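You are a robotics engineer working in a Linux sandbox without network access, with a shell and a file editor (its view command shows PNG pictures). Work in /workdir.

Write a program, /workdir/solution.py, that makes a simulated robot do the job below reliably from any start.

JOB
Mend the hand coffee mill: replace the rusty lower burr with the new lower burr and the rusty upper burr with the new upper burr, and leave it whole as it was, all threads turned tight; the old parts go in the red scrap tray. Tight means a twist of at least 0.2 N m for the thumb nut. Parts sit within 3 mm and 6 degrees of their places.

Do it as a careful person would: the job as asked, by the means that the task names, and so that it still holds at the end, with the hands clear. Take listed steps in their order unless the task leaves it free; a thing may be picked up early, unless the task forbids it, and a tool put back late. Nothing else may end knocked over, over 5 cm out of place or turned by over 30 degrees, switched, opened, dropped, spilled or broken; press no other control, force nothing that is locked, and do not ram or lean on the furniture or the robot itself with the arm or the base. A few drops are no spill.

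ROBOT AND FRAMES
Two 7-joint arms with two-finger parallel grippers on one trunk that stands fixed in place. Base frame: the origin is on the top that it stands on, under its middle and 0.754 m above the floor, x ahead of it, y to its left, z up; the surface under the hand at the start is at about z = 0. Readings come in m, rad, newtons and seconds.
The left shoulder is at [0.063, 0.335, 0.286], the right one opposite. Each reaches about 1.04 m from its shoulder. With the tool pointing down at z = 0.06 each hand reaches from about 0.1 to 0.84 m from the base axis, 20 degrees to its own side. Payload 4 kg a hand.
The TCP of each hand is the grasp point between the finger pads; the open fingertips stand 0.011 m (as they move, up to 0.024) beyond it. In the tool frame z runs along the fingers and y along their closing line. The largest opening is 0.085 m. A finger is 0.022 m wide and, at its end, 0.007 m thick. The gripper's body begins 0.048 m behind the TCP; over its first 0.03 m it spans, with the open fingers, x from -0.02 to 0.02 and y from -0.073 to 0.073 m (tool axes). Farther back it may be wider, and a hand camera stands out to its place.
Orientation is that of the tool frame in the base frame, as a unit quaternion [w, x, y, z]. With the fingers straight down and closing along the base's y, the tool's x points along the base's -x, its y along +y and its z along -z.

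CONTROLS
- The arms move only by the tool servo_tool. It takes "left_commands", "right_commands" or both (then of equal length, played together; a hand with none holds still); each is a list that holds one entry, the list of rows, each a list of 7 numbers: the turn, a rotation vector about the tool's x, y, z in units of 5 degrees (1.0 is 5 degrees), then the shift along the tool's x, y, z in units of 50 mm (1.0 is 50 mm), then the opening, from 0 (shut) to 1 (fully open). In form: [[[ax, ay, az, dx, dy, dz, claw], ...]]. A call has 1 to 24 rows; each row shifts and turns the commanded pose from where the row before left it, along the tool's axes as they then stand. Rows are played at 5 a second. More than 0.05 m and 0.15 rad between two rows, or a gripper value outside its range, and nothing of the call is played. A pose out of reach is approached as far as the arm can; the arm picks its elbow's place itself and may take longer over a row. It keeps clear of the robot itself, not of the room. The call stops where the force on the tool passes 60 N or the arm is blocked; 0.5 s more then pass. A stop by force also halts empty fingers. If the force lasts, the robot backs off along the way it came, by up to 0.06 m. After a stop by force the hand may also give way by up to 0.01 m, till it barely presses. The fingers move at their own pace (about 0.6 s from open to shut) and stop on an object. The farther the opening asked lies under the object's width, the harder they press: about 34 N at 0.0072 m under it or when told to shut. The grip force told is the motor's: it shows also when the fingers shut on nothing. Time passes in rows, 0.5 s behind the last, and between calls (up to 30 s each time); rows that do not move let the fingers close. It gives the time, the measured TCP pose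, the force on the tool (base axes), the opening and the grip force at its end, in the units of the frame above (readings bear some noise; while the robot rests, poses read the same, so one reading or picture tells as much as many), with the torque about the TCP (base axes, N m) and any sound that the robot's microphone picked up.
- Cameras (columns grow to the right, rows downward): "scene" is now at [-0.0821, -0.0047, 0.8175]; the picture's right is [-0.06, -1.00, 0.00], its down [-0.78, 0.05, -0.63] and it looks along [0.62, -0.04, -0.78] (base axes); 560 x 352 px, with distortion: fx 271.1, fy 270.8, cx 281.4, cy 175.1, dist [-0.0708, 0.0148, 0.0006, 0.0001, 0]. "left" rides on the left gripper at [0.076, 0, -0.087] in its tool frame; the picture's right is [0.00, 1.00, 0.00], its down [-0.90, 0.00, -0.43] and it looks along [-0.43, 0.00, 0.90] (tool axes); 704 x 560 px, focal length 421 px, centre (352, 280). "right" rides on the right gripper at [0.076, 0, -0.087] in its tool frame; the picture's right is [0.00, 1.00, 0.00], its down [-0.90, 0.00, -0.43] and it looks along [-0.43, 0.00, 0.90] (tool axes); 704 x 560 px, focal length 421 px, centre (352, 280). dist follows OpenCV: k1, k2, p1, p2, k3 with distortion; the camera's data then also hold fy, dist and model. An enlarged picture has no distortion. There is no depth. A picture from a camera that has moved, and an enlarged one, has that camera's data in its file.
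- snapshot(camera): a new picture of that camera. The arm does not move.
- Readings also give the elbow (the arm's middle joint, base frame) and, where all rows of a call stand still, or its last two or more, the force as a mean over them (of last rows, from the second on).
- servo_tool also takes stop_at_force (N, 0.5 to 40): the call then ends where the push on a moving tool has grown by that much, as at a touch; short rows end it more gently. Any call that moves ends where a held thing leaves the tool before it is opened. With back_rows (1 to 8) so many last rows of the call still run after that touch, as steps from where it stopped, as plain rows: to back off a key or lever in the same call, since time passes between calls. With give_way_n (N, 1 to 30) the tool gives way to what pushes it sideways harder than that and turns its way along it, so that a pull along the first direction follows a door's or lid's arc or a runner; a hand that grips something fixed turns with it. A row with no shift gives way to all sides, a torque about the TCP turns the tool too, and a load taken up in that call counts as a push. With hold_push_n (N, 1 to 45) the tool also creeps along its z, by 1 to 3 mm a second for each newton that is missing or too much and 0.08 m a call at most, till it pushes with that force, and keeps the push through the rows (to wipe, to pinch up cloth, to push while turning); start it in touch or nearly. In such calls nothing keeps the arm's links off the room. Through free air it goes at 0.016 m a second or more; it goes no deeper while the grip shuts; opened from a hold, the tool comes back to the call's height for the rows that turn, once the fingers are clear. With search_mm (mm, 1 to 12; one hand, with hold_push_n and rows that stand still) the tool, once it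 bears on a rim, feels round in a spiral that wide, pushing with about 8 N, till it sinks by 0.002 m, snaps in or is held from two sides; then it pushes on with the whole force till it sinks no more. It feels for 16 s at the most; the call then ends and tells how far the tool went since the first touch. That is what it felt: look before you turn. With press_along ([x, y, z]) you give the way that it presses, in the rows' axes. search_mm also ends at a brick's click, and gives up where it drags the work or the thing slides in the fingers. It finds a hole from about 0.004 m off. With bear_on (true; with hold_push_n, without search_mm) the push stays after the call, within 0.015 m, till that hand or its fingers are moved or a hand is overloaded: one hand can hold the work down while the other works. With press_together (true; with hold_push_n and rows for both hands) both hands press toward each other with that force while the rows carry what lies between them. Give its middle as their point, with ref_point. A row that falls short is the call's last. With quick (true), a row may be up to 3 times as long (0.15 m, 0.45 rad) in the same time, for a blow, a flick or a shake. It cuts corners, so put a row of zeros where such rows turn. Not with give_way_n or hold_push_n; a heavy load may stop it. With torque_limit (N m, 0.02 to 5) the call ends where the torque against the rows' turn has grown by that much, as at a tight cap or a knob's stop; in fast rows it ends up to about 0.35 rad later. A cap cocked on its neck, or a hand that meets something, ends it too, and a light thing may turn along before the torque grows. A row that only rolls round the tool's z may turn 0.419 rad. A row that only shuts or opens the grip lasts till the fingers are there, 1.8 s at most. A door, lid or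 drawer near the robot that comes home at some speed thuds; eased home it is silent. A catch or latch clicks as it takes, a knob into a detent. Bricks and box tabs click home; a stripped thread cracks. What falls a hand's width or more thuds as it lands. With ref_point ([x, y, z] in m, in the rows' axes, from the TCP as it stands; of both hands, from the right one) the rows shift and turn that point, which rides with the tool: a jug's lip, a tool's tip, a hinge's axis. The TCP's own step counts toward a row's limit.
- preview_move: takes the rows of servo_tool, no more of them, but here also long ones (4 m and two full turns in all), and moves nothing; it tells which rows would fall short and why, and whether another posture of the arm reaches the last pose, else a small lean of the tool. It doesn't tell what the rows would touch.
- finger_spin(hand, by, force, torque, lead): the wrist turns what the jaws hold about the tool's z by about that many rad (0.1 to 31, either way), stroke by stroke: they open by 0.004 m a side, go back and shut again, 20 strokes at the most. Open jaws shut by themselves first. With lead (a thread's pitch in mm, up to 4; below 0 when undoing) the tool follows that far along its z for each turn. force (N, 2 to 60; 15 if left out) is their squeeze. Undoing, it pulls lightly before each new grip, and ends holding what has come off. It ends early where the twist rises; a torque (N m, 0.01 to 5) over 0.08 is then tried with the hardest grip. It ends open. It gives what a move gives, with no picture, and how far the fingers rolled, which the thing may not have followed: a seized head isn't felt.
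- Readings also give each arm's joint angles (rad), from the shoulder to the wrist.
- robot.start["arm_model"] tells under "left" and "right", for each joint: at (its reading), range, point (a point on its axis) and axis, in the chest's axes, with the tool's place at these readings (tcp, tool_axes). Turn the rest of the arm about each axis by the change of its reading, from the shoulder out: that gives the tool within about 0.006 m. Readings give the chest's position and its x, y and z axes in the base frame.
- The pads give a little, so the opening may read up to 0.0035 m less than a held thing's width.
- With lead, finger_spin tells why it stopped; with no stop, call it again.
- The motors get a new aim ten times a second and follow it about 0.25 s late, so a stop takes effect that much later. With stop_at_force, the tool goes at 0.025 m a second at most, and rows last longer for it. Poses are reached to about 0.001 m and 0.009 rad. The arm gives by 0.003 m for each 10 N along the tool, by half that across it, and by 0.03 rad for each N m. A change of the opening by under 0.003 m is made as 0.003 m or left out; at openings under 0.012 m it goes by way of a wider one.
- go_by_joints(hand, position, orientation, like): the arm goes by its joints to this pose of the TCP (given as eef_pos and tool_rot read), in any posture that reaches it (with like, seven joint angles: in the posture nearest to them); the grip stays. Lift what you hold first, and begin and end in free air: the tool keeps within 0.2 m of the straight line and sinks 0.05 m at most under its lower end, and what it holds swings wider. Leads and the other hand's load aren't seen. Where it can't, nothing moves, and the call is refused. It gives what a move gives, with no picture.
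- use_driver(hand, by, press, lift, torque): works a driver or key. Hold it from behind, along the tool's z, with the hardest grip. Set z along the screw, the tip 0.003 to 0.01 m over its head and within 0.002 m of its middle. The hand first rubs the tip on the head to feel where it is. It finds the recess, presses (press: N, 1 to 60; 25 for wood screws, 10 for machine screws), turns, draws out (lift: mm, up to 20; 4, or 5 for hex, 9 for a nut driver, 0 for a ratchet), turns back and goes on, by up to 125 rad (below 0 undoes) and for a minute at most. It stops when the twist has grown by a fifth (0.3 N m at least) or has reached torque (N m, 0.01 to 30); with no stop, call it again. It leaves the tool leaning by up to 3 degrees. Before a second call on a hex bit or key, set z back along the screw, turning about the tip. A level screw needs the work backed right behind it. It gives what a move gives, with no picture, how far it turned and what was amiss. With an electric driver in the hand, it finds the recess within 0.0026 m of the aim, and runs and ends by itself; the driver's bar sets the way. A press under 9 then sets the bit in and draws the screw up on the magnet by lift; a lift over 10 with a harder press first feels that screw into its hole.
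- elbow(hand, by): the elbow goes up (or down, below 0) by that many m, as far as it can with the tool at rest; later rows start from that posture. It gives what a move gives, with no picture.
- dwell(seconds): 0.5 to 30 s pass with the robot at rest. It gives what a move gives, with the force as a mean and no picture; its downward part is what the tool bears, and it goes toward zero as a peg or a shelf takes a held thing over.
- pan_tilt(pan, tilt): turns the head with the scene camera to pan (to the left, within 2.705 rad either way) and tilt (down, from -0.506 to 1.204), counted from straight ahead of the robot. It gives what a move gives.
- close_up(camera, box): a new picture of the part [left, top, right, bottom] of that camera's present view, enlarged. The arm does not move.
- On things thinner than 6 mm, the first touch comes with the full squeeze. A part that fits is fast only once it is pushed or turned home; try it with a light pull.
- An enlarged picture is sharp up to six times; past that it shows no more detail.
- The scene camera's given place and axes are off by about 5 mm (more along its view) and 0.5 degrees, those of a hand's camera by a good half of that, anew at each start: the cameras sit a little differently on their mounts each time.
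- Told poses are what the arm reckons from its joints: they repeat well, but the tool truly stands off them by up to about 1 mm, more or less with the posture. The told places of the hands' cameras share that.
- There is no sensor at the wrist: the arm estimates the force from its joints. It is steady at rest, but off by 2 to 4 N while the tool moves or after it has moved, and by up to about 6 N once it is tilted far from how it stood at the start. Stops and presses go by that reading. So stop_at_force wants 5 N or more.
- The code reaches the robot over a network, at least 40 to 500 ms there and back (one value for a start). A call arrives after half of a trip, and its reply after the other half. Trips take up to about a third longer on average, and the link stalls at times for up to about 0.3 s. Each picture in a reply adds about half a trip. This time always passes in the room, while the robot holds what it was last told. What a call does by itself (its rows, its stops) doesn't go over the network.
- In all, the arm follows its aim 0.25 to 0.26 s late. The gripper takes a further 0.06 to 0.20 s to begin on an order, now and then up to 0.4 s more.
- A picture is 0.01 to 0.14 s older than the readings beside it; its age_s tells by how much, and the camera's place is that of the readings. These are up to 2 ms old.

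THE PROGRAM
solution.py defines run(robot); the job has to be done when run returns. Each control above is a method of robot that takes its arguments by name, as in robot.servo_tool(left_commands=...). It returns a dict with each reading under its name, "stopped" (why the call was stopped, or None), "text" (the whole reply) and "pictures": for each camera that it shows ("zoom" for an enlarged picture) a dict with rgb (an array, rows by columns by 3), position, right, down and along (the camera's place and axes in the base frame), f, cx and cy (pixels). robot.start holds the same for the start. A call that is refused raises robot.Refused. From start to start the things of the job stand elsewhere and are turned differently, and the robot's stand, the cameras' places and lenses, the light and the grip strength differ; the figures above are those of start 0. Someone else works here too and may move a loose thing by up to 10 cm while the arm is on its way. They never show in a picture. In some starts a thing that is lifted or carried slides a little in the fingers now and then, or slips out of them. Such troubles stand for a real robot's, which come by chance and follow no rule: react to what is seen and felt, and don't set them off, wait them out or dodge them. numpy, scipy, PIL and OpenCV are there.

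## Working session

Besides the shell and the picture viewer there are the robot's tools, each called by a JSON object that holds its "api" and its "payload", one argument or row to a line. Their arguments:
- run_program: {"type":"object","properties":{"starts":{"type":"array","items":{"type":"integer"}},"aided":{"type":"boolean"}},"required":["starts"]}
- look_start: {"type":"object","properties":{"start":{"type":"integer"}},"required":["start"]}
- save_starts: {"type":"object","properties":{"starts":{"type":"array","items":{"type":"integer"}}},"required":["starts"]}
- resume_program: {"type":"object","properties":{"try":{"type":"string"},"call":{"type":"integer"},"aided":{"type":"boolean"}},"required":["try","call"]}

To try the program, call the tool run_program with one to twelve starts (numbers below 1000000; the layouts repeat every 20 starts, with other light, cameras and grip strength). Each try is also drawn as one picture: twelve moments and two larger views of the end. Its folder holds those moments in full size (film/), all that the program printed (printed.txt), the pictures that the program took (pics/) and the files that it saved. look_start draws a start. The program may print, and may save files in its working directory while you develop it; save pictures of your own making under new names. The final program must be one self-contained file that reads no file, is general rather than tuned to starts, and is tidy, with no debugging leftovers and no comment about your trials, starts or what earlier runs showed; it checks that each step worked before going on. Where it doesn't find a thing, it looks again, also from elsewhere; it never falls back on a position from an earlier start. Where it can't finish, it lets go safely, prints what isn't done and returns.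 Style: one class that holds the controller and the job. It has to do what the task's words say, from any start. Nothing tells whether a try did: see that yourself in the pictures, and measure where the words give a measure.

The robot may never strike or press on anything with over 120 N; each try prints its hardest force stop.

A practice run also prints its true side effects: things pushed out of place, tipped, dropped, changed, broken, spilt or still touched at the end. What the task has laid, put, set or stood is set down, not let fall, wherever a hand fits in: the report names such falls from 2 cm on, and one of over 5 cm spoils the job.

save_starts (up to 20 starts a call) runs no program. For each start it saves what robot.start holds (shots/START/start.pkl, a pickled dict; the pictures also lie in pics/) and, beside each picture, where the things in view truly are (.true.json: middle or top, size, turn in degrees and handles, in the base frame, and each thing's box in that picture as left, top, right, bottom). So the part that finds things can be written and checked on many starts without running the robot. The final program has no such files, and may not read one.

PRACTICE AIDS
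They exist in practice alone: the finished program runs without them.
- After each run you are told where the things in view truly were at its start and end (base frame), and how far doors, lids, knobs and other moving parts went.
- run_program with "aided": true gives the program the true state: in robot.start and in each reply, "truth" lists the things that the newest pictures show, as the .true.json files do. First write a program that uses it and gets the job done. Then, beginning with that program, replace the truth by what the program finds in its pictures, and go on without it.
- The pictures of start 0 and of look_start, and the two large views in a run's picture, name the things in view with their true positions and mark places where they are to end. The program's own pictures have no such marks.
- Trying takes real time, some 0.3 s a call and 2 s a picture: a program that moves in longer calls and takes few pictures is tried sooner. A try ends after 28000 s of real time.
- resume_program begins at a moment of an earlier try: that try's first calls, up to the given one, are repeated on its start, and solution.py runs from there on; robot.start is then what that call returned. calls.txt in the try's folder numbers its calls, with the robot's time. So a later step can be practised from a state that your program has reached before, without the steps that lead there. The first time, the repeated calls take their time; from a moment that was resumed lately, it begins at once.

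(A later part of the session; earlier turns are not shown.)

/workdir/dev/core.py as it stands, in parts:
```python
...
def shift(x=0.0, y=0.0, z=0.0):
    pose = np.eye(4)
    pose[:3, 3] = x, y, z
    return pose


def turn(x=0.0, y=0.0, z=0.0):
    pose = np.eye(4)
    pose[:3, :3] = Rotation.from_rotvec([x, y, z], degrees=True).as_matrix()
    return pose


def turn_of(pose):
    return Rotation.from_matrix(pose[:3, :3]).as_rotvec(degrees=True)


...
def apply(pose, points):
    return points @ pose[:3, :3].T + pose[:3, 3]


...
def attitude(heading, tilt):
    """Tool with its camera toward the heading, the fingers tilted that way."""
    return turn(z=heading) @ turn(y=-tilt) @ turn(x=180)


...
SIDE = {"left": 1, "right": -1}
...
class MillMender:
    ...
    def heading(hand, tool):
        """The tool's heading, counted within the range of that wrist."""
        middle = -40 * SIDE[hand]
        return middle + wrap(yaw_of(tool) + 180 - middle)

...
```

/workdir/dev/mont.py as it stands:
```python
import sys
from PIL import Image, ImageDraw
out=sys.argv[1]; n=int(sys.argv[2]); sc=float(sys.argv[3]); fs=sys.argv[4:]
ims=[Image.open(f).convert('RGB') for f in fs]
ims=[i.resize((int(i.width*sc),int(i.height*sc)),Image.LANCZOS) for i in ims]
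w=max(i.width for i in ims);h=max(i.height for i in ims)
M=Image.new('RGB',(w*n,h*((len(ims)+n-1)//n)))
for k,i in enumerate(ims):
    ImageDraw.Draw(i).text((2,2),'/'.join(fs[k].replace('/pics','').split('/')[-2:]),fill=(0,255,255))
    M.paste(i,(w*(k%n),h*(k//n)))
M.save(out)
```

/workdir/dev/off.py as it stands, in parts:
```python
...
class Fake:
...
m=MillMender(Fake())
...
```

{"api": "run_program", "payload": {
  "starts": [0,1,14,19],
  "aided": true
}}

```text
start 0: the program ran to its end; ended at 26 s after 10 calls; force stops 0; side effects: none; picture: runs/010_start0/film.png
truly, at the start (base frame, m): new lower burr middle [0.486, -0.175, 0.019], turned 176.0 degrees; new upper burr middle [0.545, -0.25, 0.023], turned 90.0 degrees; burr housing middle [0.505, 0.02, 0.139], turned 90.0 degrees; bean hopper middle [0.505, 0.02, 0.191], turned 90.0 degrees; mill crank middle [0.505, 0.064, 0.246], turned 90.0 degrees; thumb nut middle [0.505, 0.02, 0.247], turned 90.0 degrees; rusty upper burr middle [0.505, 0.02, 0.14], turned 90.0 degrees; mill scrap top [0.545, 0.275, 0.016], turned 90.0 degrees; coffee mill leaflet middle [0.175, 0.02, 0.133], turned 90.0 degrees; coffee mill base middle [0.508, 0.02, 0.131], turned 90.0 degrees
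truly, at the end (base frame, m): new lower burr middle [0.486, -0.175, 0.019], turned 176.0 degrees; new upper burr middle [0.545, -0.25, 0.023], turned 90.0 degrees; burr housing middle [0.505, 0.02, 0.139], turned 90.0 degrees; bean hopper middle [0.505, 0.02, 0.191], turned 90.0 degrees; mill crank middle [0.505, 0.064, 0.246], turned 90.0 degrees; thumb nut middle [0.505, 0.02, 0.247], turned 90.0 degrees; rusty upper burr middle [0.505, 0.02, 0.14], turned 90.0 degrees; mill scrap top [0.545, 0.275, 0.016], turned 90.0 degrees; coffee mill base middle [0.508, 0.02, 0.131], turned 90.0 degrees; oak work board middle [0.48, 0.02, 0.006], turned 90.0 degrees; coffee mill leaflet middle [0.175, 0.02, 0.133], turned 90.0 degrees; red scrap tray middle [0.545, 0.275, 0.025], turned 90.0 degrees
w -0.0 moved [-1.4  1.   2.7] TRUE [0.505, 0.02, 0.191] [0.164, 0.218] yaw 90.0 tilt 0
  [6] t15.1 rt14 l travel.move [428.   -9.7 319.5] h20.3 e [ 0.1 -0.1  0.4] [ 0.1 -0.2  0.3] F [-0.8, 1.0, 1.0] Tz -0.21 w 0.0853 j [ 1.3  0.4  0.1  1.7  0.9  1.3 -2. ] el [11.5 16.8 67. ] 
 FIT [7] hopper sup 0.87 col 0.80 [504.3  17.4 166.2] lean 0.0 yaw 0.0 moved [-1.2 -0.1  2.2] TRUE [0.505, 0.02, 0.191] [0.164, 0.218] yaw 90.0 tilt 0
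 FIT [7] hopper sup 0.87 col 0.80 [504.3  17.4 166.2] lean 0.0 yaw 0.0 moved [-0.  -0.   2.2] TRUE [0.505, 0.02, 0.191] [0.164, 0.218] yaw 90.0 tilt 0
  [8] t22.3 rt21 l travel.move [505.7  99.8 317.7] h-90.3 e [ 0.4  0.2 -1.4] [-0.2  0.  -0.3] F [-1.8, 1.2, -0.1] Tz 0.15 w 0.0853 j [ 2.5 -1.4  1.1  1.7  0.9  1.3  0.4] el [38.5 58.5 36.5] 
 FIT [9] hopper sup 0.88 col 0.88 [501.8  20.2 166.4] lean 0.0 yaw 0.0 moved [-2.5  2.8  2.4] TRUE [0.505, 0.02, 0.191] [0.164, 0.218] yaw 90.0 tilt 0
 FIT [9] hopper sup 0.88 col 0.88 [501.8  20.2 166.4] lean 0.0 yaw 0.0 moved [-0.   0.   2.4] TRUE [0.505, 0.02, 0.191] [0.164, 0.218] yaw 90.0 tilt 0
  [10] t25.7 rt25 l travel.move [503.6  14.9 339.9] h-90.0 e [ 0.7 21.1 -5.2] [-10.    0.1  -0. ] F [-0.9, -1.0, -0.6] Tz 0.08 w 0.0853 j [ 3.1 -0.8  1.7  1.1  0.8  1.6  0.5] el [37.  34.3 57. ] ['left hand out of reach, approached as far as the arm can: row 6 (row 6: joint 1 at its end (1 is at the shoulder); short by 0.006 m and 0.052 rad)']
ABORT Traceback (most recent call last):
  File "solution.py", line 1028, in run
    m.survey(); m.stand_by("right"); m.search("left","tray")
    ~~~~~~~~^^
  File "solution.py", line 670, in survey
    self.calibrate(hand, attitudes)
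    ~~~~~~~~~~~~~~^^^^^^^^^^^^^^^^^
  File "solution.py", line 1012, in calibrate
    super().calibrate(hand, *a)
    ~~~~~~~~~~~~~~~~~^^^^^^^^^^
  File "solution.py", line 638, in calibrate
    self.find(hand, "hopper", lambda: self.viewpoint(
    ~~~~~~~~~^^^^^^^^^^^^^^^^^^^^^^^^^^^^^^^^^^^^^^^^
        hand, self.bulk("hopper").mean(0), heading, tilt, 0.24))
        ^^^^^^^^^^^^^^^^^^^^^^^^^^^^^^^^^^^^^^^^^^^^^^^^^^^^^^^^
  File "solution.py", line 624, in find
    self.travel(hand, lookout())
    ~~~~~~~~~~~^^^^^^^^^^^^^^^^^
  File "solution.py", line 250, in travel
    self.move(hand, *([] if near else over), goal)
    ~~~~~~~~~^^^^^^^^^^^^^^^^^^^^^^^^^^^^^^^^^^^^^
  File "solution.py", line 240, in move
    raise RuntimeError(f"the {hand} hand did not get where it should")
RuntimeError: the left hand did not get where it should

start 1: the program ran to its end; ended at 102 s after 54 calls; force stops 0; side effects: none; picture: runs/010_start1/film.png
truly, at the start (base frame, m): new lower burr middle [0.674, -0.278, 0.013], turned -77.0 degrees; new upper burr middle [0.595, -0.3, 0.023], turned 90.0 degrees; burr housing middle [0.555, -0.03, 0.139], turned 90.0 degrees; bean hopper middle [0.555, -0.03, 0.191], turned 90.0 degrees; mill crank middle [0.555, 0.014, 0.246], turned 90.0 degrees; thumb nut middle [0.555, -0.03, 0.247], turned 90.0 degrees; mill scrap top [0.595, 0.225, 0.016], turned 90.0 degrees; coffee mill leaflet middle [0.225, -0.03, 0.133], turned 90.0 degrees; coffee mill base middle [0.558, -0.03, 0.131], turned 90.0 degrees; oak work board middle [0.53, -0.03, 0.006], turned 90.0 degrees
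truly, at the end (base frame, m): new lower burr middle [0.674, -0.278, 0.013], turned -77.0 degrees; new upper burr middle [0.595, -0.3, 0.023], turned 90.0 degrees; burr housing middle [0.555, -0.03, 0.139], turned 90.0 degrees; bean hopper middle [0.555, -0.03, 0.191], turned 90.0 degrees; mill crank middle [0.555, 0.014, 0.246], turned 90.0 degrees; thumb nut middle [0.555, -0.03, 0.247], turned 90.0 degrees; rusty upper burr middle [0.555, -0.03, 0.14], turned 90.0 degrees; mill scrap top [0.595, 0.225, 0.016], turned 90.0 degrees; coffee mill base middle [0.558, -0.03, 0.131], turned 90.0 degrees; coffee mill leaflet middle [0.225, -0.03, 0.133], turned 90.0 degrees; icing tip middle [0.18, -0.33, 0.019], turned 99.0 degrees; red scrap tray middle [0.595, 0.225, 0.025], turned 90.0 degrees; oak work board middle [0.53, -0.03, 0.006], turned 90.0 degrees
col 1.00 ribs 0.0878 [ 678.5 -274.5   -0.1] lean 0.0 yaw 0.0 moved [ 5.7  2.9 -0.1] TRUE [0.674, -0.278, 0.013] [-0.001, 0.027] yaw -77.0 tilt 14
 FIT [39] new lower burr sup 0.37 col 1.00 ribs 0.0025 [ 595.6 -299.1    0.2] lean 0.0 yaw 0.0 moved [-1.4 -1.8  0.2] TRUE [0.674, -0.278, 0.013] [-0.001, 0.027] yaw -77.0 tilt 14
 FIT [40] new lower burr sup 0.00 col 0.00 ribs 0.0238 [ 236.9 -602.8    0. ] lean 0.0 yaw -0.0 moved [0. 0. 0.] TRUE [0.674, -0.278, 0.013] [-0.001, 0.027] yaw -77.0 tilt 14
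 FIT [41] new lower burr sup 0.18 col 1.00 ribs 0.0065 [ 296.3 -208.1   -0. ] lean 0.0 yaw 0.0 moved [-7.   2.5 -0. ] TRUE [0.674, -0.278, 0.013] [-0.001, 0.027] yaw -77.0 tilt 14
  [42] t84.9 rt91 r travel.move [ 502.1 -127.8  408.7] h89.9 e [-0.1 -0.3 -0.7] [-0.2 -0.1 -0.1] F [-1.9, -1.6, 0.7] Tz -0.14 w 0.0853 j [-0.4  0.5 -1.1  1.2  0.1  1.4  1. ] el [ 23.4 -42.1  65.8] 
 FIT [44] new lower burr sup 0.39 col 1.00 ribs 0.0030 [ 598.9 -304.6    0.4] lean 0.1 yaw -0.0 moved [ 2.3 -3.5  0.4] TRUE [0.674, -0.278, 0.013] [-0.001, 0.027] yaw -77.0 tilt 14
 FIT [45] new lower burr sup 0.43 col 1.00 ribs 0.0628 [ 677.6 -279.2   -0. ] lean 0.0 yaw -0.0 moved [ 5.1 -0.7 -0. ] TRUE [0.674, -0.278, 0.013] [-0.001, 0.027] yaw -77.0 tilt 14
 FIT [46] new lower burr sup 0.49 col 0.90 ribs 0.0157 [76.   0.4  0. ] lean 0.0 yaw 0.0 moved [-0.   1.1  0. ] TRUE [0.674, -0.278, 0.013] [-0.001, 0.027] yaw -77.0 tilt 14
  [47] t90.7 rt99 r travel.move [ 422.8 -122.3  410. ] h0.2 e [ 0.3 -0.1  0.6] [-0.  -0.1  0.2] F [1.1, -0.4, -0.4] Tz -0.06 w 0.0853 j [-0.3  0.  -1.   1.6  0.3  1.2 -0.8] el [  6.6 -34.   70.7] 
 FIT [49] new upper burr sup 0.35 col 0.86 ribs 0.0624 [ 672.8 -277.6    0.2] lean 0.0 yaw -0.0 moved [ 2.5 -2.9  0.2] TRUE [0.595, -0.3, 0.023] [0.012, 0.034] yaw 90.0 tilt 0
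 FIT [50] new upper burr sup 0.53 col 1.00 ribs 0.0028 [ 597.7 -303.6    0.5] lean 0.2 yaw -0.0 moved [ 2.7 -4.   0.5] TRUE [0.595, -0.3, 0.023] [0.012, 0.034] yaw 90.0 tilt 0
  [51] t96.7 rt106 r travel.move [ 449.4 -368.3  360.1] h59.8 e [-0.6  1.7  0.1] [-0.1  0.2 -0.2] F [-1.0, -0.6, 0.5] Tz -0.12 w 0.0853 j [-0.6  0.1 -0.1  1.6 -0.4  1.3  1.6] el [ 10.  -36.1  70.4] 
  [52] t100.3 rt109 l travel.move [421.8 122.1 408.1] h0.0 e [ 0.4  0.8 -0.5] [0.2 0.  0. ] F [0.4, -0.9, 2.6] Tz 0.03 w 0.0853 j [-1.3 -0.1 -1.9  1.6  0.2  1.2 -0.7] el [ 3.9 30.8 70.6] 
 FIT [54] tray sup 0.52 col 0.91 [599.8 228.6   0.7] lean 0.0 yaw 89.6 moved [4.4 6.  0.7] TRUE [0.595, 0.225, 0.025] [0.012, 0.038] yaw 90.0 tilt 0

start 14: the program ran to its end; ended at 78 s after 45 calls; force stops 0; side effects: none; picture: runs/010_start14/film.png
truly, at the start (base frame, m): new lower burr middle [0.566, -0.326, 0.017], turned 93.0 degrees; new upper burr middle [0.545, -0.25, 0.023], turned 90.0 degrees; burr housing middle [0.505, 0.02, 0.139], turned 90.0 degrees; bean hopper middle [0.505, 0.02, 0.191], turned 90.0 degrees; mill crank middle [0.505, 0.064, 0.246], turned 90.0 degrees; thumb nut middle [0.505, 0.02, 0.247], turned 90.0 degrees; rusty upper burr middle [0.505, 0.02, 0.14], turned 90.0 degrees; mill scrap top [0.545, 0.275, 0.016], turned 90.0 degrees; coffee mill base middle [0.508, 0.02, 0.131], turned 90.0 degrees; red scrap tray middle [0.545, 0.275, 0.025], turned 90.0 degrees; coffee mill leaflet middle [0.175, 0.02, 0.133], turned 90.0 degrees; oak work board middle [0.48, 0.02, 0.006], turned 90.0 degrees
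truly, at the end (base frame, m): new lower burr middle [0.566, -0.326, 0.017], turned 93.0 degrees; new upper burr middle [0.545, -0.25, 0.023], turned 90.0 degrees; burr housing middle [0.505, 0.02, 0.139], turned 90.0 degrees; bean hopper middle [0.505, 0.02, 0.191], turned 90.0 degrees; mill crank middle [0.505, 0.064, 0.246], turned 90.0 degrees; thumb nut middle [0.505, 0.02, 0.247], turned 90.0 degrees; rusty upper burr middle [0.505, 0.02, 0.14], turned 90.0 degrees; mill scrap top [0.545, 0.275, 0.016], turned 90.0 degrees; coffee mill base middle [0.508, 0.02, 0.131], turned 90.0 degrees; coffee mill leaflet middle [0.175, 0.02, 0.133], turned 90.0 degrees; oak work board middle [0.48, 0.02, 0.006], turned 90.0 degrees; red scrap tray middle [0.545, 0.275, 0.025], turned 90.0 degrees
0.0 yaw -0.0  TRUE [0.505, 0.02, 0.191] [0.164, 0.218] yaw 90.0 tilt 0
 TURNED base [503.9  19.8  12. ] lean 0.0 yaw 0.5 [(0.38, 1), (0.37, 90), (0.36, 0), (0.3, 74), (0.3, 71)]
 TURNED board [478.8  20.7  11.8] lean 0.1 yaw -0.0 [(0.47, 0), (0.45, 91)]
 TURNED crank [506.7  19.4 224. ] lean 0.0 yaw -88.0 [(0.44, -88), (0.44, -91), (0.43, -88), (0.35, 172), (0.34, -6)]
  [32] t67.1 rt71 r travel.move [494.7  20.2 347.9] h70.4 e [-1.1  0.2  0.1] [0.  0.  0.4] F [1.1, 0.8, 0.3] Tz 0.03 w 0.0852 j [ 0.8  0.4  0.5  1.4 -0.5  1.1  1. ] el [ 16.4 -22.1  67.9] 
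 FIT [33] crank sup 0.53 col 0.50 [505.   19.2 224.4] lean 0.0 yaw -90.0 moved [-0.1 -0.8  0.4] TRUE [0.505, 0.064, 0.246] [0.224, 0.268] yaw 90.0 tilt 0
  [34] t69.9 rt74 r travel.move [ 422.9 -121.8  409.6] h0.1 e [0.9 0.4 0.2] [-0.1 -0.3  0.1] F [2.0, 1.0, -1.0] Tz -0.04 w 0.0852 j [ 1.3 -0.   0.5  1.6  0.3  1.2 -0.8] el [  6.4 -33.9  70.7] 
 FIT [36] new lower burr sup 0.60 col 1.00 ribs 0.0024 [ 544.4 -250.4   12. ] lean 0.1 yaw -0.0 moved [-0.6  0.9  0. ] TRUE [0.566, -0.326, 0.017] [0.0, 0.034] yaw 93.0 tilt 23
 FIT [37] new lower burr sup 0.35 col 0.81 ribs 0.0519 [ 564.4 -323.2   12. ] lean 0.0 yaw -0.0 moved [ 1.8 -1.8  0. ] TRUE [0.566, -0.326, 0.017] [0.0, 0.034] yaw 93.0 tilt 23
 FIT [37] new lower burr sup 0.73 col 0.92 ribs 0.1046 [ 565.6 -323.6   10.3] lean 23.9 yaw -0.4 moved [ 3.  -2.2 -0.4] TRUE [0.566, -0.326, 0.017] [0.0, 0.034] yaw 93.0 tilt 23
  [38] t71.2 rt77 r travel.move [ 422.4 -122.3  409.3] h0.1 e [ 0.4 -0.1 -0.1] [-0.1  0.2  0.1] F [1.9, 1.8, -0.3] Tz -0.04 w 0.0852 j [ 1.3 -0.   0.5  1.6  0.3  1.2 -0.8] el [  6.4 -33.7  70.7] 
 FIT [40] new upper burr sup 0.86 col 1.00 ribs 0.0020 [ 544.5 -250.4   11.8] lean 0.0 yaw 0.0 moved [-0.7  0.3 -0.2] TRUE [0.545, -0.25, 0.023] [0.012, 0.034] yaw 90.0 tilt 0
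  [41] t74.0 rt81 r travel.move [ 450.5 -370.1  359.8] h60.2 e [ 0.5 -0.1 -0.2] [-0.1 -0.   0.2] F [0.3, 1.4, 0.4] Tz 0.11 w 0.0852 j [ 1.7 -0.8  1.2  1.7  0.5  1.4  0.6] el [ 11.4 -62.9  57.7] 
  [42] t77.0 rt84 l travel.move [420.9 122.9 408.1] h0.1 e [-0.3  0.8 -0.2] [-0.1 -0.1  0.1] F [1.3, -0.2, -1.2] Tz 0.1 w 0.0852 j [-1.6 -0.  -2.2  1.6  0.3  1.2 -0.7] el [ 4.4 31.9 70.6] 
 FIT [44] tray sup 0.38 col 0.88 [544.5 272.1  11.8] lean 0.0 yaw 90.2 moved [ 1.2 -3.7 -0.2] TRUE [0.545, 0.275, 0.025] [0.012, 0.038] yaw 90.0 tilt 0
 FIT [45] tray sup 0.46 col 0.85 [544.6 272.1  11.6] lean 0.0 yaw 90.2 moved [-0.7  0.2 -0.4] TRUE [0.545, 0.275, 0.025] [0.012, 0.038] yaw 90.0 tilt 0

start 19: the program ran to its end; ended at 23 s after 10 calls; force stops 0; side effects: none; picture: runs/010_start19/film.png
truly, at the start (base frame, m): new lower burr middle [0.638, -0.241, 0.007], turned -92.0 degrees; new upper burr middle [0.545, -0.25, 0.023], turned 90.0 degrees; burr housing middle [0.505, 0.02, 0.139], turned 90.0 degrees; bean hopper middle [0.505, 0.02, 0.191], turned 90.0 degrees; mill crank middle [0.505, 0.064, 0.246], turned 90.0 degrees; thumb nut middle [0.505, 0.02, 0.247], turned 90.0 degrees; rusty upper burr middle [0.505, 0.02, 0.14], turned 90.0 degrees; mill scrap top [0.545, 0.275, 0.016], turned 90.0 degrees; coffee mill leaflet middle [0.175, 0.02, 0.133], turned 90.0 degrees; coffee mill base middle [0.508, 0.02, 0.131], turned 90.0 degrees; oak work board middle [0.48, 0.02, 0.006], turned 90.0 degrees
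truly, at the end (base frame, m): new lower burr middle [0.638, -0.241, 0.007], turned -92.0 degrees; new upper burr middle [0.545, -0.25, 0.023], turned 90.0 degrees; burr housing middle [0.505, 0.02, 0.139], turned 90.0 degrees; bean hopper middle [0.505, 0.02, 0.191], turned 90.0 degrees; mill crank middle [0.505, 0.064, 0.246], turned 90.0 degrees; thumb nut middle [0.505, 0.02, 0.247], turned 90.0 degrees; rusty upper burr middle [0.505, 0.02, 0.14], turned 90.0 degrees; mill scrap top [0.545, 0.275, 0.016], turned 90.0 degrees; coffee mill base middle [0.508, 0.02, 0.131], turned 90.0 degrees; oak work board middle [0.48, 0.02, 0.006], turned 90.0 degrees; coffee mill leaflet middle [0.175, 0.02, 0.133], turned 90.0 degrees; red scrap tray middle [0.545, 0.275, 0.025], turned 90.0 degrees
 yaw 0.0 moved [-1.2  1.6 -1.3] TRUE [0.505, 0.02, 0.191] [0.164, 0.218] yaw 90.0 tilt 0
  [6] t13.5 rt13 l travel.move [428.5  -8.6 319.3] h20.1 e [-0.5 -0.1  0.1] [ 0.2 -0.3  0.1] F [0.3, 3.7, 1.8] Tz -0.43 w 0.0853 j [ 1.2  0.4 -0.   1.7  0.9  1.3 -2. ] el [12.4 17.1 67. ] 
 FIT [7] hopper sup 0.89 col 0.62 [506.5  19.4 162.9] lean 0.1 yaw 0.0 moved [ 0.2  0.5 -1.1] TRUE [0.505, 0.02, 0.191] [0.164, 0.218] yaw 90.0 tilt 0
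 FIT [7] hopper sup 0.89 col 0.62 [506.5  19.4 162.9] lean 0.1 yaw 0.0 moved [ 0.   0.  -1.1] TRUE [0.505, 0.02, 0.191] [0.164, 0.218] yaw 90.0 tilt 0
  [8] t20.4 rt20 l travel.move [507.  101.3 318.8] h-90.2 e [-0.  -0.1 -0.4] [-0.2 -0.1 -0.2] F [-0.3, 0.7, 0.4] Tz 0.18 w 0.0853 j [ 2.5 -1.4  1.1  1.7  0.9  1.3  0.4] el [38.5 58.5 36.5] 
 FIT [9] hopper sup 0.88 col 0.86 [504.9  18.1 163.7] lean 0.1 yaw -0.0 moved [-1.5 -1.4 -0.3] TRUE [0.505, 0.02, 0.191] [0.164, 0.218] yaw 90.0 tilt 0
 FIT [9] hopper sup 0.88 col 0.86 [504.9  18.  163.7] lean 0.1 yaw -0.0 moved [-0.  -0.  -0.3] TRUE [0.505, 0.02, 0.191] [0.164, 0.218] yaw 90.0 tilt 0
  [10] t23.1 rt23 l travel.move [506.2  13.7 339. ] h-89.8 e [ 0.7 22.2 -6.1] [-10.1   0.1   0.2] F [0.5, 3.7, 0.4] Tz -0.18 w 0.0853 j [ 3.1 -0.9  1.6  1.1  0.9  1.7  0.4] el [38.6 34.4 55.2] ['left hand out of reach, approached as far as the arm can: row 6 (row 6: joint 1 at its end (1 is at the shoulder); short by 0.007 m and 0.052 rad)']
ABORT Traceback (most recent call last):
  File "solution.py", line 1028, in run
    m.survey(); m.stand_by("right"); m.search("left","tray")
    ~~~~~~~~^^
  File "solution.py", line 670, in survey
    self.calibrate(hand, attitudes)
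    ~~~~~~~~~~~~~~^^^^^^^^^^^^^^^^^
  File "solution.py", line 1012, in calibrate
    super().calibrate(hand, *a)
    ~~~~~~~~~~~~~~~~~^^^^^^^^^^
  File "solution.py", line 638, in calibrate
    self.find(hand, "hopper", lambda: self.viewpoint(
    ~~~~~~~~~^^^^^^^^^^^^^^^^^^^^^^^^^^^^^^^^^^^^^^^^
        hand, self.bulk("hopper").mean(0), heading, tilt, 0.24))
        ^^^^^^^^^^^^^^^^^^^^^^^^^^^^^^^^^^^^^^^^^^^^^^^^^^^^^^^^
  File "solution.py", line 624, in find
    self.travel(hand, lookout())
    ~~~~~~~~~~~^^^^^^^^^^^^^^^^^
  File "solution.py", line 250, in travel
    self.move(hand, *([] if near else over), goal)
    ~~~~~~~~~^^^^^^^^^^^^^^^^^^^^^^^^^^^^^^^^^^^^^
  File "solution.py", line 240, in move
    raise RuntimeError(f"the {hand} hand did not get where it should")
RuntimeError: the left hand did not get where it should
```

```bash
cd /workdir; cut -c1-260 runs/010_start14/printed.txt | head -44; grep -E "CALIB|TURNED|travel" runs/010_start1/printed.txt | cut -c1-220|head -20; ls runs/010_start1 runs/010_start1/pics | head -30
```

```text
  [1] t4.0 rt3 r travel.move [ 449.7 -370.   360. ] h59.7 e [-0.3  0.   0. ] [ 0.   0.2 -0.3] F [1.5, 0.9, 0.5] Tz 0.11 w 0.0852 j [ 0.   0.1  0.5  1.7 -0.5  1.4  1.6] el [ 11.5 -33.6  70.3] 
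  [3] t10.2 rt8 l travel.move [420.8 122.1 408.8] h-0.0 e [-0.4  0.   0.5] [-0.1  0.2 -0. ] F [3.0, 0.2, -1.1] Tz 0.06 w 0.0852 j [ 0.   0.  -0.7  1.6  0.3  1.2 -0.8] el [ 6.1 33.7 70.7] 
 FIT [5] hopper sup 0.87 col 0.92 [505.9  25.5 162.9] lean 0.0 yaw -0.0 moved [ 0.4 -0.9 -1.1] TRUE [0.505, 0.02, 0.191] [0.164, 0.218] yaw 90.0 tilt 0
  [6] t13.2 rt12 l travel.move [428.2   0.1 319.5] h20.1 e [0.2 1.1 0.6] [-0.1 -0.   0.1] F [0.6, 0.3, -1.4] Tz -0.14 w 0.0852 j [ 0.9  0.4 -0.4  1.7  1.1  1.4 -2.1] el [16.7 19.3 66.9] 
 FIT [7] hopper sup 0.87 col 0.79 [503.9  25.2 163.5] lean 0.0 yaw -0.0 moved [-2.  -0.3 -0.5] TRUE [0.505, 0.02, 0.191] [0.164, 0.218] yaw 90.0 tilt 0
 FIT [7] hopper sup 0.87 col 0.79 [503.9  25.2 163.5] lean 0.0 yaw -0.0 moved [-0.  -0.  -0.5] TRUE [0.505, 0.02, 0.191] [0.164, 0.218] yaw 90.0 tilt 0
  [8] t18.5 rt17 l travel.move [505.7 108.9 319.6] h-90.3 e [0.  1.3 0.7] [ 0.1 -0.1 -0.3] F [1.9, -1.9, 0.2] Tz -0.2 w 0.0852 j [-0.7  1.2 -1.8  1.6  0.6  1.   0.7] el [33.4 60.1 45.5] 
 FIT [9] hopper sup 0.86 col 0.88 [510.1  19.4 163. ] lean 0.0 yaw -0.0 moved [ 6.2 -5.8 -1. ] TRUE [0.505, 0.02, 0.191] [0.164, 0.218] yaw 90.0 tilt 0
  [10] t20.2 rt19 l travel.move [512.4 102.  318.1] h-89.9 e [ 0.5  0.3 -0.8] [ 0.2 -0.   0.1] F [1.5, -0.8, -0.5] Tz -0.25 w 0.0852 j [-0.7  1.2 -1.8  1.6  0.6  1.   0.7] el [34.  59.4 45.7] 
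 FIT [11] hopper sup 0.86 col 0.87 [509.9  19.6 163.4] lean 0.0 yaw -0.0 moved [-0.2  0.2 -0.6] TRUE [0.505, 0.02, 0.191] [0.164, 0.218] yaw 90.0 tilt 0
 FIT [11] hopper sup 0.86 col 0.87 [509.9  19.6 163.4] lean 0.0 yaw -0.0 moved [ 0.  -0.  -0.6] TRUE [0.505, 0.02, 0.191] [0.164, 0.218] yaw 90.0 tilt 0
  [12] t22.5 rt22 l travel.move [511.   -6.7 345. ] h-90.0 e [-0.6 -0.2 -0.1] [-0.1 -0.1 -0. ] F [0.8, -0.3, -0.6] Tz 0.13 w 0.0852 j [ 0.3  0.9 -1.2  0.8  0.8  1.8  0.5] el [36.5 25.8 56.7] 
 FIT [13] hopper sup 0.84 col 0.70 [510.1  20.1 163.1] lean 0.1 yaw -0.0 moved [ 0.2  0.5 -0.9] TRUE [0.505, 0.02, 0.191] [0.164, 0.218] yaw 90.0 tilt 0
 FIT [13] hopper sup 0.84 col 0.70 [510.1  20.1 163.1] lean 0.1 yaw -0.0 moved [-0.   0.  -0.9] TRUE [0.505, 0.02, 0.191] [0.164, 0.218] yaw 90.0 tilt 0
  [14] t27.4 rt26 l travel.move [521.2  42.9 344.2] h59.9 e [-0.4 -0.7 -0.9] [-0.1  0.1 -0.1] F [0.2, -0.6, -1.1] Tz 0.06 w 0.0852 j [ 0.2  0.7 -0.8  0.9  0.5  1.7 -1.9] el [31.5 27.7 61.6] 
 FIT [15] hopper sup 0.86 col 0.91 [500.8  22.7 163. ] lean 0.1 yaw -0.0 moved [-9.3  2.6 -1. ] TRUE [0.505, 0.02, 0.191] [0.164, 0.218] yaw 90.0 tilt 0
  [16] t28.4 rt28 l travel.move [511.6  45.7 345.4] h59.9 e [-0.7 -0.5  0.3] [ 0.   0.  -0.1] F [0.8, 0.1, 0.9] Tz -0.05 w 0.0852 j [ 0.2  0.7 -0.8  1.   0.4  1.7 -1.9] el [30.7 28.3 62.3] 
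 FIT [17] hopper sup 0.85 col 0.92 [500.9  22.6 163.3] lean 0.1 yaw -0.0 moved [ 0.  -0.2 -0.7] TRUE [0.505, 0.02, 0.191] [0.164, 0.218] yaw 90.0 tilt 0
 FIT [17] hopper sup 0.84 col 0.92 [500.9  22.6 163.3] lean 0.1 yaw -0.0 moved [-0.  -0.  -0.7] TRUE [0.505, 0.02, 0.191] [0.164, 0.218] yaw 90.0 tilt 0
CALIB left [ 4.2  0.3 -0.7] [-0.01, 0.17, -0.0] mill [505.1  20.2  12. ] lean 0.0 yaw -0.0  TRUE [0.505, 0.02, 0.191] [0.164, 0.218] yaw 90.0 tilt 0
  [18] t33.3 rt33 l travel.move [450.6 368.9 361.1] h-59.8 e [ 0.6 -1.1  1.1] [-0.  -0.   0.2] F [0.5, -0.6, -1.1] Tz -0.1 w 0.0852 j [-1.4  0.8 -1.8  1.6  0.5  1.4  0.6] el [10.6 61.7 59. ] 
  [19] t36.7 rt36 r travel.move [ 421.5 -121.9  409.7] h0.0 e [-0.5  0.3  0.3] [ 0.1 -0.2  0. ] F [1.8, 1.7, -0.4] Tz -0.05 w 0.0852 j [ 0.5 -0.  -0.2  1.6  0.3  1.2 -0.8] el [  6.  -33.6  70.7] 
 FIT [21] hopper sup 0.85 col 0.76 [502.5  21.4 168.4] lean 0.1 yaw -0.0 moved [-3.6 -1.6  4.4] TRUE [0.505, 0.02, 0.191] [0.164, 0.218] yaw 90.0 tilt 0
  [22] t40.5 rt40 r travel.move [476.5 -56.3 319.7] h69.9 e [-0.1  0.1 -0.5] [-0.2 -0.2 -0.1] F [0.1, -0.4, 0.8] Tz 0.28 w 0.0852 j [ 0.3  0.2  0.2  2.  -1.2  0.9  1.8] el [ 13.8 -31.1  69.9] 
 FIT [23] hopper sup 0.86 col 0.87 [502.5  16.7 167.3] lean 0.1 yaw 0.0 moved [-0.  -4.7  3.3] TRUE [0.505, 0.02, 0.191] [0.164, 0.218] yaw 90.0 tilt 0
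 FIT [23] hopper sup 0.86 col 0.87 [502.5  16.7 167.4] lean 0.1 yaw 0.0 moved [-0.  -0.   3.4] TRUE [0.505, 0.02, 0.191] [0.164, 0.218] yaw 90.0 tilt 0
  [24] t48.7 rt48 r travel.move [429.7  51.8 320.5] h-27.8 e [-0.6 -4.   0.3] [-0.2  0.1  2.2] F [3.0, 0.5, -0.5] Tz -0.26 w 0.0852 j [ 1.9  0.8  1.2  1.4  0.1  1.1 -1.4] el [-2.7 -2.7 56.4] 
 FIT [25] hopper sup 0.88 col 0.92 [502.2  23.1 167.2] lean 0.1 yaw -0.0 moved [-0.3  6.4  3.2] TRUE [0.505, 0.02, 0.191] [0.164, 0.218] yaw 90.0 tilt 0
 FIT [25] hopper sup 0.88 col 0.92 [502.2  23.1 167.2] lean 0.1 yaw -0.0 moved [-0.   0.   3.2] TRUE [0.505, 0.02, 0.191] [0.164, 0.218] yaw 90.0 tilt 0
  [26] t51.5 rt51 r travel.move [505.7  -4.3 346.2] h-78.7 e [ 0.9 -0.1  0.5] [0.1 0.2 1.3] F [-0.5, 1.1, -0.9] Tz 0.04 w 0.0852 j [ 1.   0.7  1.   0.9 -0.6  1.8 -1.6] el [21.  -9.4 60. ] 
 FIT [27] hopper sup 0.86 col 0.73 [506.8  19.7 169.6] lean 0.0 yaw -0.0 moved [ 4.6 -3.4  5.6] TRUE [0.505, 0.02, 0.191] [0.164, 0.218] yaw 90.0 tilt 0
 FIT [27] hopper sup 0.86 col 0.72 [506.8  19.7 169.6] lean 0.0 yaw -0.0 moved [ 0.  -0.   5.6] TRUE [0.505, 0.02, 0.191] [0.164, 0.218] yaw 90.0 tilt 0
  [28] t55.5 rt56 r travel.move [529.2  35.9 345.3] h41.1 e [ 0.   0.3 -0.4] [0.4 0.  1.1] F [-0.9, -0.4, -1.2] Tz 0.06 w 0.0852 j [ 0.8  0.8  0.6  0.6 -0.4  1.8  0.2] el [ 26.1 -11.5  58.6] 
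 FIT [29] hopper sup 0.88 col 0.88 [504.3  21.4 169.6] lean 0.0 yaw -0.0 moved [-2.5  1.7  5.6] TRUE [0.505, 0.02, 0.191] [0.164, 0.218] yaw 90.0 tilt 0
 FIT [29] hopper sup 0.88 col 0.88 [504.3  21.4 169.6] lean 0.0 yaw -0.0 moved [0.  0.  5.6] TRUE [0.505, 0.02, 0.191] [0.164, 0.218] yaw 90.0 tilt 0
  [30] t59.6 rt60 r travel.move [479.6  33.3 346.8] h160.4 e [0.2 0.4 1.1] [ 0.2 -0.3  0.4] F [0.0, 0.1, -0.6] Tz -0.14 w 0.0852 j [ 0.8  0.6  0.2  0.9 -0.1  1.6  2.2] el [ 23.  -16.   63.1] 
 FIT [31] hopper sup 0.89 col 0.89 [504.   18.6 169.5] lean 0.0 yaw -0.0 moved [-0.3 -2.8  5.5] TRUE [0.505, 0.02, 0.191] [0.164, 0.218] yaw 90.0 tilt 0
 FIT [31] hopper sup 0.89 col 0.89 [504.   18.6 169.5] lean 0.0 yaw -0.0 moved [-0.   0.   5.5] TRUE [0.505, 0.02, 0.191] [0.164, 0.218] yaw 90.0 tilt 0
CALIB right [ 1.3 -1.7  5. ] [0.08, 0.06, -0.0] mill [505.1  19.9  12. ] lean 0.0 yaw -0.0  TRUE [0.505, 0.02, 0.191] [0.164, 0.218] yaw 90.0 tilt 0
 TURNED base [503.9  19.8  12. ] lean 0.0 yaw 0.5 [(0.38, 1), (0.37, 90), (0.36, 0), (0.3, 74), (0.3, 71)]
 TURNED board [478.8  20.7  11.8] lean 0.1 yaw -0.0 [(0.47, 0), (0.45, 91)]
 TURNED crank [506.7  19.4 224. ] lean 0.0 yaw -88.0 [(0.44, -88), (0.44, -91), (0.43, -88), (0.35, 172), (0.34, -6)]
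  [32] t67.1 rt71 r travel.move [494.7  20.2 347.9] h70.4 e [-1.1  0.2  0.1] [0.  0.  0.4] F [1.1, 0.8, 0.3] Tz 0.03 w 0.0852 j [ 0.8  0.4  0.5  1.4 -0.5  1.1  1. ] el [ 16.4 -22.1  67.9] 
 FIT [33] crank sup 0.53 col 0.50 [505.   19.2 224.4] lean 0.0 yaw -90.0 moved [-0.1 -0.8  0.4] TRUE [0.505, 0.064, 0.246] [0.224, 0.268] yaw 90.0 tilt 0
  [1] t4.2 rt3 r travel.move [ 449.9 -370.9  360.1] h59.8 e [-0.1 -0.9  0.1] [-0.  -0.2 -0.2] F [-2.1, 0.6, 0.4] Tz -0.27 w 0.0853 j [-0.8  0.1 -0.4  1.6 -0.4  1.3  1.5] el [  9.4 -37.6  70.3] 
  [3] t10.9 rt9 l travel.move [421.5 121.2 408. ] h0.2 e [ 0.1 -0.1 -0.6] [-0.3  0.2  0.2] F [-0.4, 0.9, 2.4] Tz -0.12 w 0.0853 j [ 0.7 -0.  -0.   1.6  0.3  1.2 -0.8] el [ 6.1 33.6 70.7] 
  [6] t14.1 rt13 l travel.move [475.9 -60.7 318.6] h20.2 e [ 0.5 -0.8 -0.6] [ 0.3 -0.1  0.2] F [0.8, 2.7, 3.8] Tz -0.2 w 0.0853 j [ 1.4  0.6  0.3  1.4  0.8  1.2 -1.8] el [11.1 10.9 64. ] 
  [8] t19.7 rt18 l travel.move [558.2  50.8 319.5] h-90.0 e [0.6 0.6 0.3] [-0.1  0.1  0. ] F [-2.0, 2.8, -0.1] Tz 0.21 w 0.0853 j [-0.6  1.1 -1.6  1.4  0.5  1.   0.8] el [37.1 53.8 48. ] 
  [10] t22.9 rt22 l travel.move [553.  -56.3 345.1] h-90.2 e [-0.5  0.6 -0.2] [-0.1 -0.1 -0.2] F [1.2, 2.5, 0.7] Tz -0.04 w 0.0853 j [ 0.5  1.  -1.   0.3  0.9  2.   0.8] el [36.1 15.7 52.4] 
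  [12] t28.6 rt27 l travel.move [564.6  -3.8 344.3] h60.0 e [-0.   0.2 -1. ] [ 0.1 -0.2  0. ] F [0.5, 0.8, 1.5] Tz -0.14 w 0.0853 j [ 0.4  0.9 -0.8  0.5  0.6  1.9 -1.8] el [35.7 21.3 56. ] 
CALIB left [-2.1 -1.  -3.9] [0.04, -0.08, -0.0] mill [554.9 -30.1  12. ] lean 0.0 yaw -0.0  TRUE [0.555, -0.03, 0.191] [0.164, 0.218] yaw 90.0 tilt 0
  [14] t34.2 rt32 l travel.move [450.7 368.8 360.2] h-60.1 e [ 0.7 -1.2  0.2] [-0.2  0.1 -0.1] F [-0.8, 1.5, 0.0] Tz -0.03 w 0.0853 j [-1.3  0.9 -2.   1.6  0.7  1.5  0.4] el [14.4 65.5 54. ] 
  [15] t36.8 rt35 r travel.move [ 422.9 -121.2  409.7] h-0.1 e [0.4 1.  0.3] [-0.1  0.2 -0.1] F [-0.5, -1.8, -1.0] Tz 0.04 w 0.0853 j [-1.3 -0.5 -1.2  1.6 -0.5  1.3  0. ] el [ -1.7 -12.   64.2] 
  [18] t41.4 rt40 r travel.move [ 526.7 -108.1  320.7] h70.4 e [ 0.1 -0.3  0.4] [-0.1 -0.2  0.4] F [-2.9, -1.3, 1.9] Tz -0.4 w 0.0853 j [-2.5 -0.5 -2.1  1.8 -1.3  1.4  2. ] el [ 19.9 -19.8  66.1] 
  [20] t47.3 rt46 r travel.move [483.1   7.3 320. ] h-30.1 e [-0.3  1.1 -0.3] [-0.1 -0.2 -0.1] F [0.4, -1.9, -1.6] Tz 0.12 w 0.0853 j [-1.6 -1.5 -0.8  1.4 -1.1  1.6 -0.5] el [ 4.8  9.  30.6] 
  [22] t50.8 rt50 r travel.move [554.1 -55.8 345.8] h-79.8 e [-0.7  0.6  0.2] [-0.1  0.2  0.2] F [0.3, 0.1, -0.2] Tz -0.25 w 0.0853 j [-2.3 -0.9 -1.7  0.8 -1.   2.  -1.4] el [26.2 -6.3 54. ] 
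  [24] t55.5 rt55 r travel.move [576.9 -13.7 346.1] h39.9 e [ 0.2 -1.   0.5] [ 0.2  0.2 -0.1] F [-0.6, -0.8, -0.5] Tz -0.1 w 0.0853 j [-2.4 -0.9 -2.   0.5 -0.9  2.   0.4] el [29.5 -9.4 54.3] 
  [26] t60.4 rt60 r travel.move [529.1 -19.4 346.1] h159.9 e [-0.2 -0.2  0.5] [ 0.2 -0.2 -0.1] F [1.2, 0.5, 0.1] Tz 0.04 w 0.0853 j [-2.3 -0.7 -2.3  0.8 -0.5  1.8  2.5] el [ 23.1 -10.5  59.8] 
CALIB right [-0.8 -2.   2.5] [0.08, -0.03, -0.0] mill [555.2 -29.5  12. ] lean 0.0 yaw -0.0  TRUE [0.555, -0.03, 0.191] [0.164, 0.218] yaw 90.0 tilt 0
 TURNED base [555.3 -31.5  12. ] lean 0.0 yaw 88.0 [(0.36, 88), (0.35, 0), (0.33, 1), (0.3, 64), (0.29, 60)]
 TURNED board [580.8 -48.9  11.9] lean 0.1 yaw 89.0 [(0.46, 89), (0.42, -180)]
 TURNED crank [550.5 -26.  223.9] lean 0.0 yaw -94.3 [(0.38, -94), (0.35, -4), (0.34, 173), (0.34, -88), (0.34, -89)]
  [28] t68.5 rt71 r travel.move [548.2 -30.1 347.4] h69.9 e [-1.  -0.7 -0.4] [-0.   0.  -0.1] F [-1.2, -1.1, 0.6] Tz -0.16 w 0.0853 j [-2.2 -0.6 -2.   1.3 -0.9  1.5  1.3] el [ 19.  -12.9  63.2] 
  [30] t71.9 rt75 r travel.move [ 422.5 -121.4  409.8] h-0.1 e [0.  0.8 0.4] [ 0.4 -0.2 -0.1] F [0.1, 0.0, -0.6] Tz -0.13 w 0.0853 j [-1.3 -0.6 -1.1  1.6 -0.6  1.3  0.1] el [-1.6 -9.4 62.6] 
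runs/010_start1:
calls.txt
film
film.png
log.pkl
pics
printed.txt
solution.py

runs/010_start1/pics:
000_left.json
000_left.png
000_right.json
000_right.png
000_scene.json
000_scene.png
005_left.json
005_left.png
006_zoom.json
006_zoom.png
008_zoom.json
008_zoom.png
011_zoom.json
011_zoom.png
013_zoom.json
013_zoom.png
016_zoom.json
016_zoom.png
020_right.json
020_right.png
```

```bash
cd /workdir/dev; cat > arm.py <<'E'
from off import *
from scipy.optimize import least_squares
AM=Fake.start['arm_model']
def fk(h,q):
    a=AM[h]; T=shift(z=0.2858); pts=[]
    for i in range(7):
        p=np.array(a['point'][i]); pts.append(apply(T,p))
        T=T@shift(*p)@turn(*np.degrees(q[i]-a['at'][i])*np.array(a['axis'][i]))@shift(*-p)
    E=shift(*a['tcp']); E[:3,:3]=np.array(a['tool_axes']).T
    return T@E,np.array(pts)
def like(h,G):
    s=SIDE[h]; az=np.arctan2(G[1,3]-0.335*s,G[0,3]-0.063)
    return np.array([-s*az,0.4,0,1.5,0,1.2,-s*(np.radians(m.heading(h,G))-az)])
def ik(h,G):
    q0=like(h,G); R=np.array(AM[h]['range'])
    def f(q):
        T,_=fk(h,q); return np.r_[(T-G)[:3,3]*300,np.radians(turn_of(T@inv(G)))*100,q-q0]
    r=least_squares(f,np.clip(q0,R[:,0]+.01,R[:,1]-.01),bounds=(R[:,0],R[:,1])); return r.x
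if __name__=='__main__':
  for mx,my in((.505,.02),(.555,-.03),(.555,.02)):
    T=lambda x,y,z,h,t: shift(x,y,z)@attitude(h,t)
    for h,seq in (('right',[T(.45,-.37,.36,60,25),T(mx,my,.31,70,0),T(mx-.1,my-.11,.31,70,0),T(mx,my+.02,.31,-90,0),T(mx-.1,my-.26,.31,-90,0),T(.45,-.37,.36,60,25),T(mx+.15,my-.23,.31,0,50),T(mx-.05,my-.14,.31,70,50),T(mx,my,.31,70,50),T(mx+.05,my-.35,.31,-90,30),T(mx-.05,my-.14,.31,70,50),T(mx-.045,my-.27,.31,70,50),T(mx,my,.31,70,50),T(mx-.1,my-.26,.31,-90,0)]),
      ('left',[T(.45,.37,.36,-60,25),T(mx-.04,my,.31,-90,0),T(mx-.14,my+.15,.31,-90,0),T(mx,my,.31,-90,50),T(mx-.1,my+.43,.35,-90,50),T(mx,my,.31,-90,50),T(mx+.04,my+.4,.31,-90,37)])):
        Q=[ik(h,G) for G in seq]
        for a,b,G in zip(Q,Q[1:],seq[1:]):
            z=[fk(h,a+k*(b-a))[0][2,3] for k in np.linspace(0,1,15)]
            if (mx,my)!=(.555,-.03) or h=='left': print(h[0],G[:3,3],round(m.heading(h,G)),b,'el',fk(h,b)[1][3],'sag %.0f'%(1000*(min(z[0],z[-1])-min(z))))
E
python3 arm.py; cd ..; python3 dev/mont.py /tmp/a.png 3 0.8 runs/010_start1/pics/005_left.png runs/010_start1/pics/020_right.png $(ls runs/010_start1/pics/*zoom.png | tail -1) $(ls runs/010_start14/pics/0*_left.png | sed -n 2p) $(ls runs/010_start14/pics/0*_right.png | sed -n 2p) $(ls runs/010_start14/pics/*zoom.png | tail -1); cat runs/010_start1/calls.txt | head -12
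```

```text
r [0.51 0.02 0.31] 70 [ 0.67  0.64  0.01  0.94 -0.01  1.56  0.56] el [ 0.26 -0.18  0.62] sag 0
r [ 0.41 -0.09  0.31] 70 [ 0.61  0.27  0.    1.53 -0.    1.34  0.62] el [ 0.16 -0.27  0.69] sag 0
r [0.51 0.04 0.31] -90 [ 0.7   0.68  0.01  0.87 -0.01  1.59 -2.26] el [ 0.27 -0.16  0.61] sag 0
r [ 0.41 -0.24  0.31] -90 [ 0.25  0.13  0.    1.71 -0.    1.3  -1.82] el [ 0.11 -0.32  0.7 ] sag 0
r [ 0.45 -0.37  0.36] 60 [-0.36  0.12  0.1   1.65 -0.46  1.36  1.6 ] el [ 0.11 -0.35  0.7 ] sag 0
r [ 0.66 -0.21  0.31] 0 [ 0.83  0.32  0.66  1.91  0.16  0.13 -0.43] el [ 0.16 -0.23  0.68] sag 26
r [ 0.46 -0.12  0.31] 70 [ 0.09  0.15  0.15  2.08 -1.12  0.98  1.98] el [ 0.13 -0.33  0.7 ] sag 83
r [0.51 0.02 0.31] 70 [ 0.22  0.31 -0.15  1.86 -1.12  0.66  1.69] el [ 0.19 -0.31  0.69] sag 5
r [ 0.56 -0.33  0.31] -90 [ 0.38  0.53  0.14  1.27  0.43  1.49 -1.89] el [ 0.26 -0.26  0.65] sag 66
r [ 0.46 -0.12  0.31] 70 [ 0.09  0.15  0.15  2.08 -1.12  0.98  1.98] el [ 0.13 -0.33  0.7 ] sag 61
r [ 0.46 -0.25  0.31] 70 [-0.33  0.23  0.12  1.98 -0.96  1.25  2.14] el [ 0.15 -0.37  0.7 ] sag 1
r [0.51 0.02 0.31] 70 [ 0.22  0.31 -0.15  1.86 -1.12  0.66  1.69] el [ 0.19 -0.31  0.69] sag 8
r [ 0.41 -0.24  0.31] -90 [ 0.25  0.13  0.    1.71 -0.    1.3  -1.82] el [ 0.11 -0.32  0.7 ] sag 17
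l [0.47 0.02 0.31] -90 [ 0.66  0.49  0.01  1.2  -0.    1.45  0.92] el [0.22 0.21 0.66] sag 0
l [0.36 0.17 0.31] -90 [ 0.48  0.1   0.    1.75 -0.    1.3   1.09] el [0.1  0.32 0.7 ] sag 0
l [0.51 0.02 0.31] -90 [ 0.03  0.45 -0.19  1.65 -0.92  1.07  1.86] el [0.24 0.33 0.67] sag 20
l [0.41 0.45 0.35] -90 [-0.87  0.5  -0.11  1.42 -0.56  1.85  2.35] el [0.19 0.49 0.65] sag 0
l [0.51 0.02 0.31] -90 [ 0.03  0.45 -0.19  1.65 -0.92  1.07  1.86] el [0.24 0.33 0.67] sag 0
l [0.55 0.42 0.31] -90 [-0.61  0.65 -0.18  1.14 -0.46  1.66  2.05] el [0.26 0.48 0.62] sag 0
l [ 0.52 -0.03  0.31] -90 [ 0.67  0.68  0.01  0.86 -0.01  1.59  0.91] el [0.27 0.17 0.61] sag 0
l [0.42 0.12 0.31] -90 [ 0.53  0.26  0.    1.55 -0.    1.34  1.04] el [0.15 0.28 0.69] sag 0
l [ 0.56 -0.03  0.31] -90 [ 0.04  0.59 -0.34  1.43 -0.78  1.    1.67] el [0.29 0.33 0.64] sag 25
l [0.46 0.4  0.35] -90 [-0.75  0.51 -0.13  1.4  -0.63  1.77  2.23] el [0.21 0.47 0.65] sag 0
l [ 0.56 -0.03  0.31] -90 [ 0.04  0.59 -0.34  1.43 -0.78  1.    1.67] el [0.29 0.33 0.64] sag 0
l [0.6  0.37 0.31] -90 [-0.5   0.71 -0.22  1.03 -0.47  1.63  1.92] el [0.3  0.47 0.61] sag 1
r [0.56 0.02 0.31] 70 [ 0.62  0.77  0.02  0.7  -0.01  1.67  0.61] el [ 0.3  -0.16  0.59] sag 0
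r [ 0.46 -0.09  0.31] 70 [ 0.55  0.37  0.    1.38 -0.    1.38  0.68] el [ 0.19 -0.25  0.68] sag 0
r [0.56 0.04 0.31] -90 [ 0.65  0.82  0.02  0.61 -0.01  1.72 -2.2 ] el [ 0.31 -0.15  0.57] sag 0
r [ 0.46 -0.24  0.31] -90 [ 0.22  0.24  0.    1.57 -0.    1.33 -1.79] el [ 0.16 -0.31  0.69] sag 0
r [ 0.45 -0.37  0.36] 60 [-0.36  0.12  0.1   1.65 -0.46  1.36  1.6 ] el [ 0.11 -0.35  0.7 ] sag 0
r [ 0.71 -0.21  0.31] 0 [ 0.62  0.4   0.47  1.75  0.14  0.17 -0.39] el [ 0.2  -0.24  0.67] sag 20
r [ 0.51 -0.12  0.31] 70 [-0.02  0.26  0.02  1.93 -1.09  0.97  1.93] el [ 0.17 -0.34  0.69] sag 78
r [0.56 0.02 0.31] 70 [ 0.03  0.43 -0.38  1.71 -0.92  0.63  1.55] el [ 0.24 -0.33  0.67] sag 10
r [ 0.61 -0.33  0.31] -90 [ 0.37  0.65  0.19  1.06  0.4   1.56 -1.81] el [ 0.3  -0.24  0.62] sag 70
r [ 0.51 -0.12  0.31] 70 [-0.02  0.26  0.02  1.93 -1.09  0.97  1.93] el [ 0.17 -0.34  0.69] sag 62
r [ 0.51 -0.25  0.31] 70 [-0.38  0.33 -0.01  1.84 -0.95  1.22  2.06] el [ 0.18 -0.39  0.68] sag 0
r [0.56 0.02 0.31] 70 [ 0.03  0.43 -0.38  1.71 -0.92  0.63  1.55] el [ 0.24 -0.33  0.67] sag 13
r [ 0.46 -0.24  0.31] -90 [ 0.22  0.24  0.    1.57 -0.    1.33 -1.79] el [ 0.16 -0.31  0.69] sag 21
l [0.52 0.02 0.31] -90 [ 0.6   0.6   0.01  1.02 -0.01  1.52  0.98] el [0.26 0.2  0.63] sag 0
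l [0.42 0.17 0.31] -90 [ 0.42  0.2   0.    1.62 -0.    1.32  1.15] el [0.14 0.3  0.7 ] sag 0
l [0.56 0.02 0.31] -90 [-0.04  0.57 -0.3   1.47 -0.81  1.08  1.76] el [0.28 0.34 0.64] sag 23
l [0.46 0.45 0.35] -90 [-0.83  0.59 -0.17  1.27 -0.58  1.85  2.24] el [0.21 0.51 0.64] sag 0
l [0.56 0.02 0.31] -90 [-0.04  0.57 -0.3   1.47 -0.81  1.08  1.76] el [0.28 0.34 0.64] sag 0
l [0.6  0.42 0.31] -90 [-0.57  0.77 -0.22  0.92 -0.44  1.72  1.95] el [0.3  0.49 0.59] sag 0
1 4.2 s servo_tool
2 9.9 s servo_tool
3 10.9 s servo_tool
4 11.3 s snapshot
5 11.8 s close_up
6 14.1 s servo_tool
7 14.5 s close_up
8 19.7 s servo_tool
9 20.2 s close_up
10 22.9 s servo_tool
11 23.3 s close_up
12 28.6 s servo_tool
```

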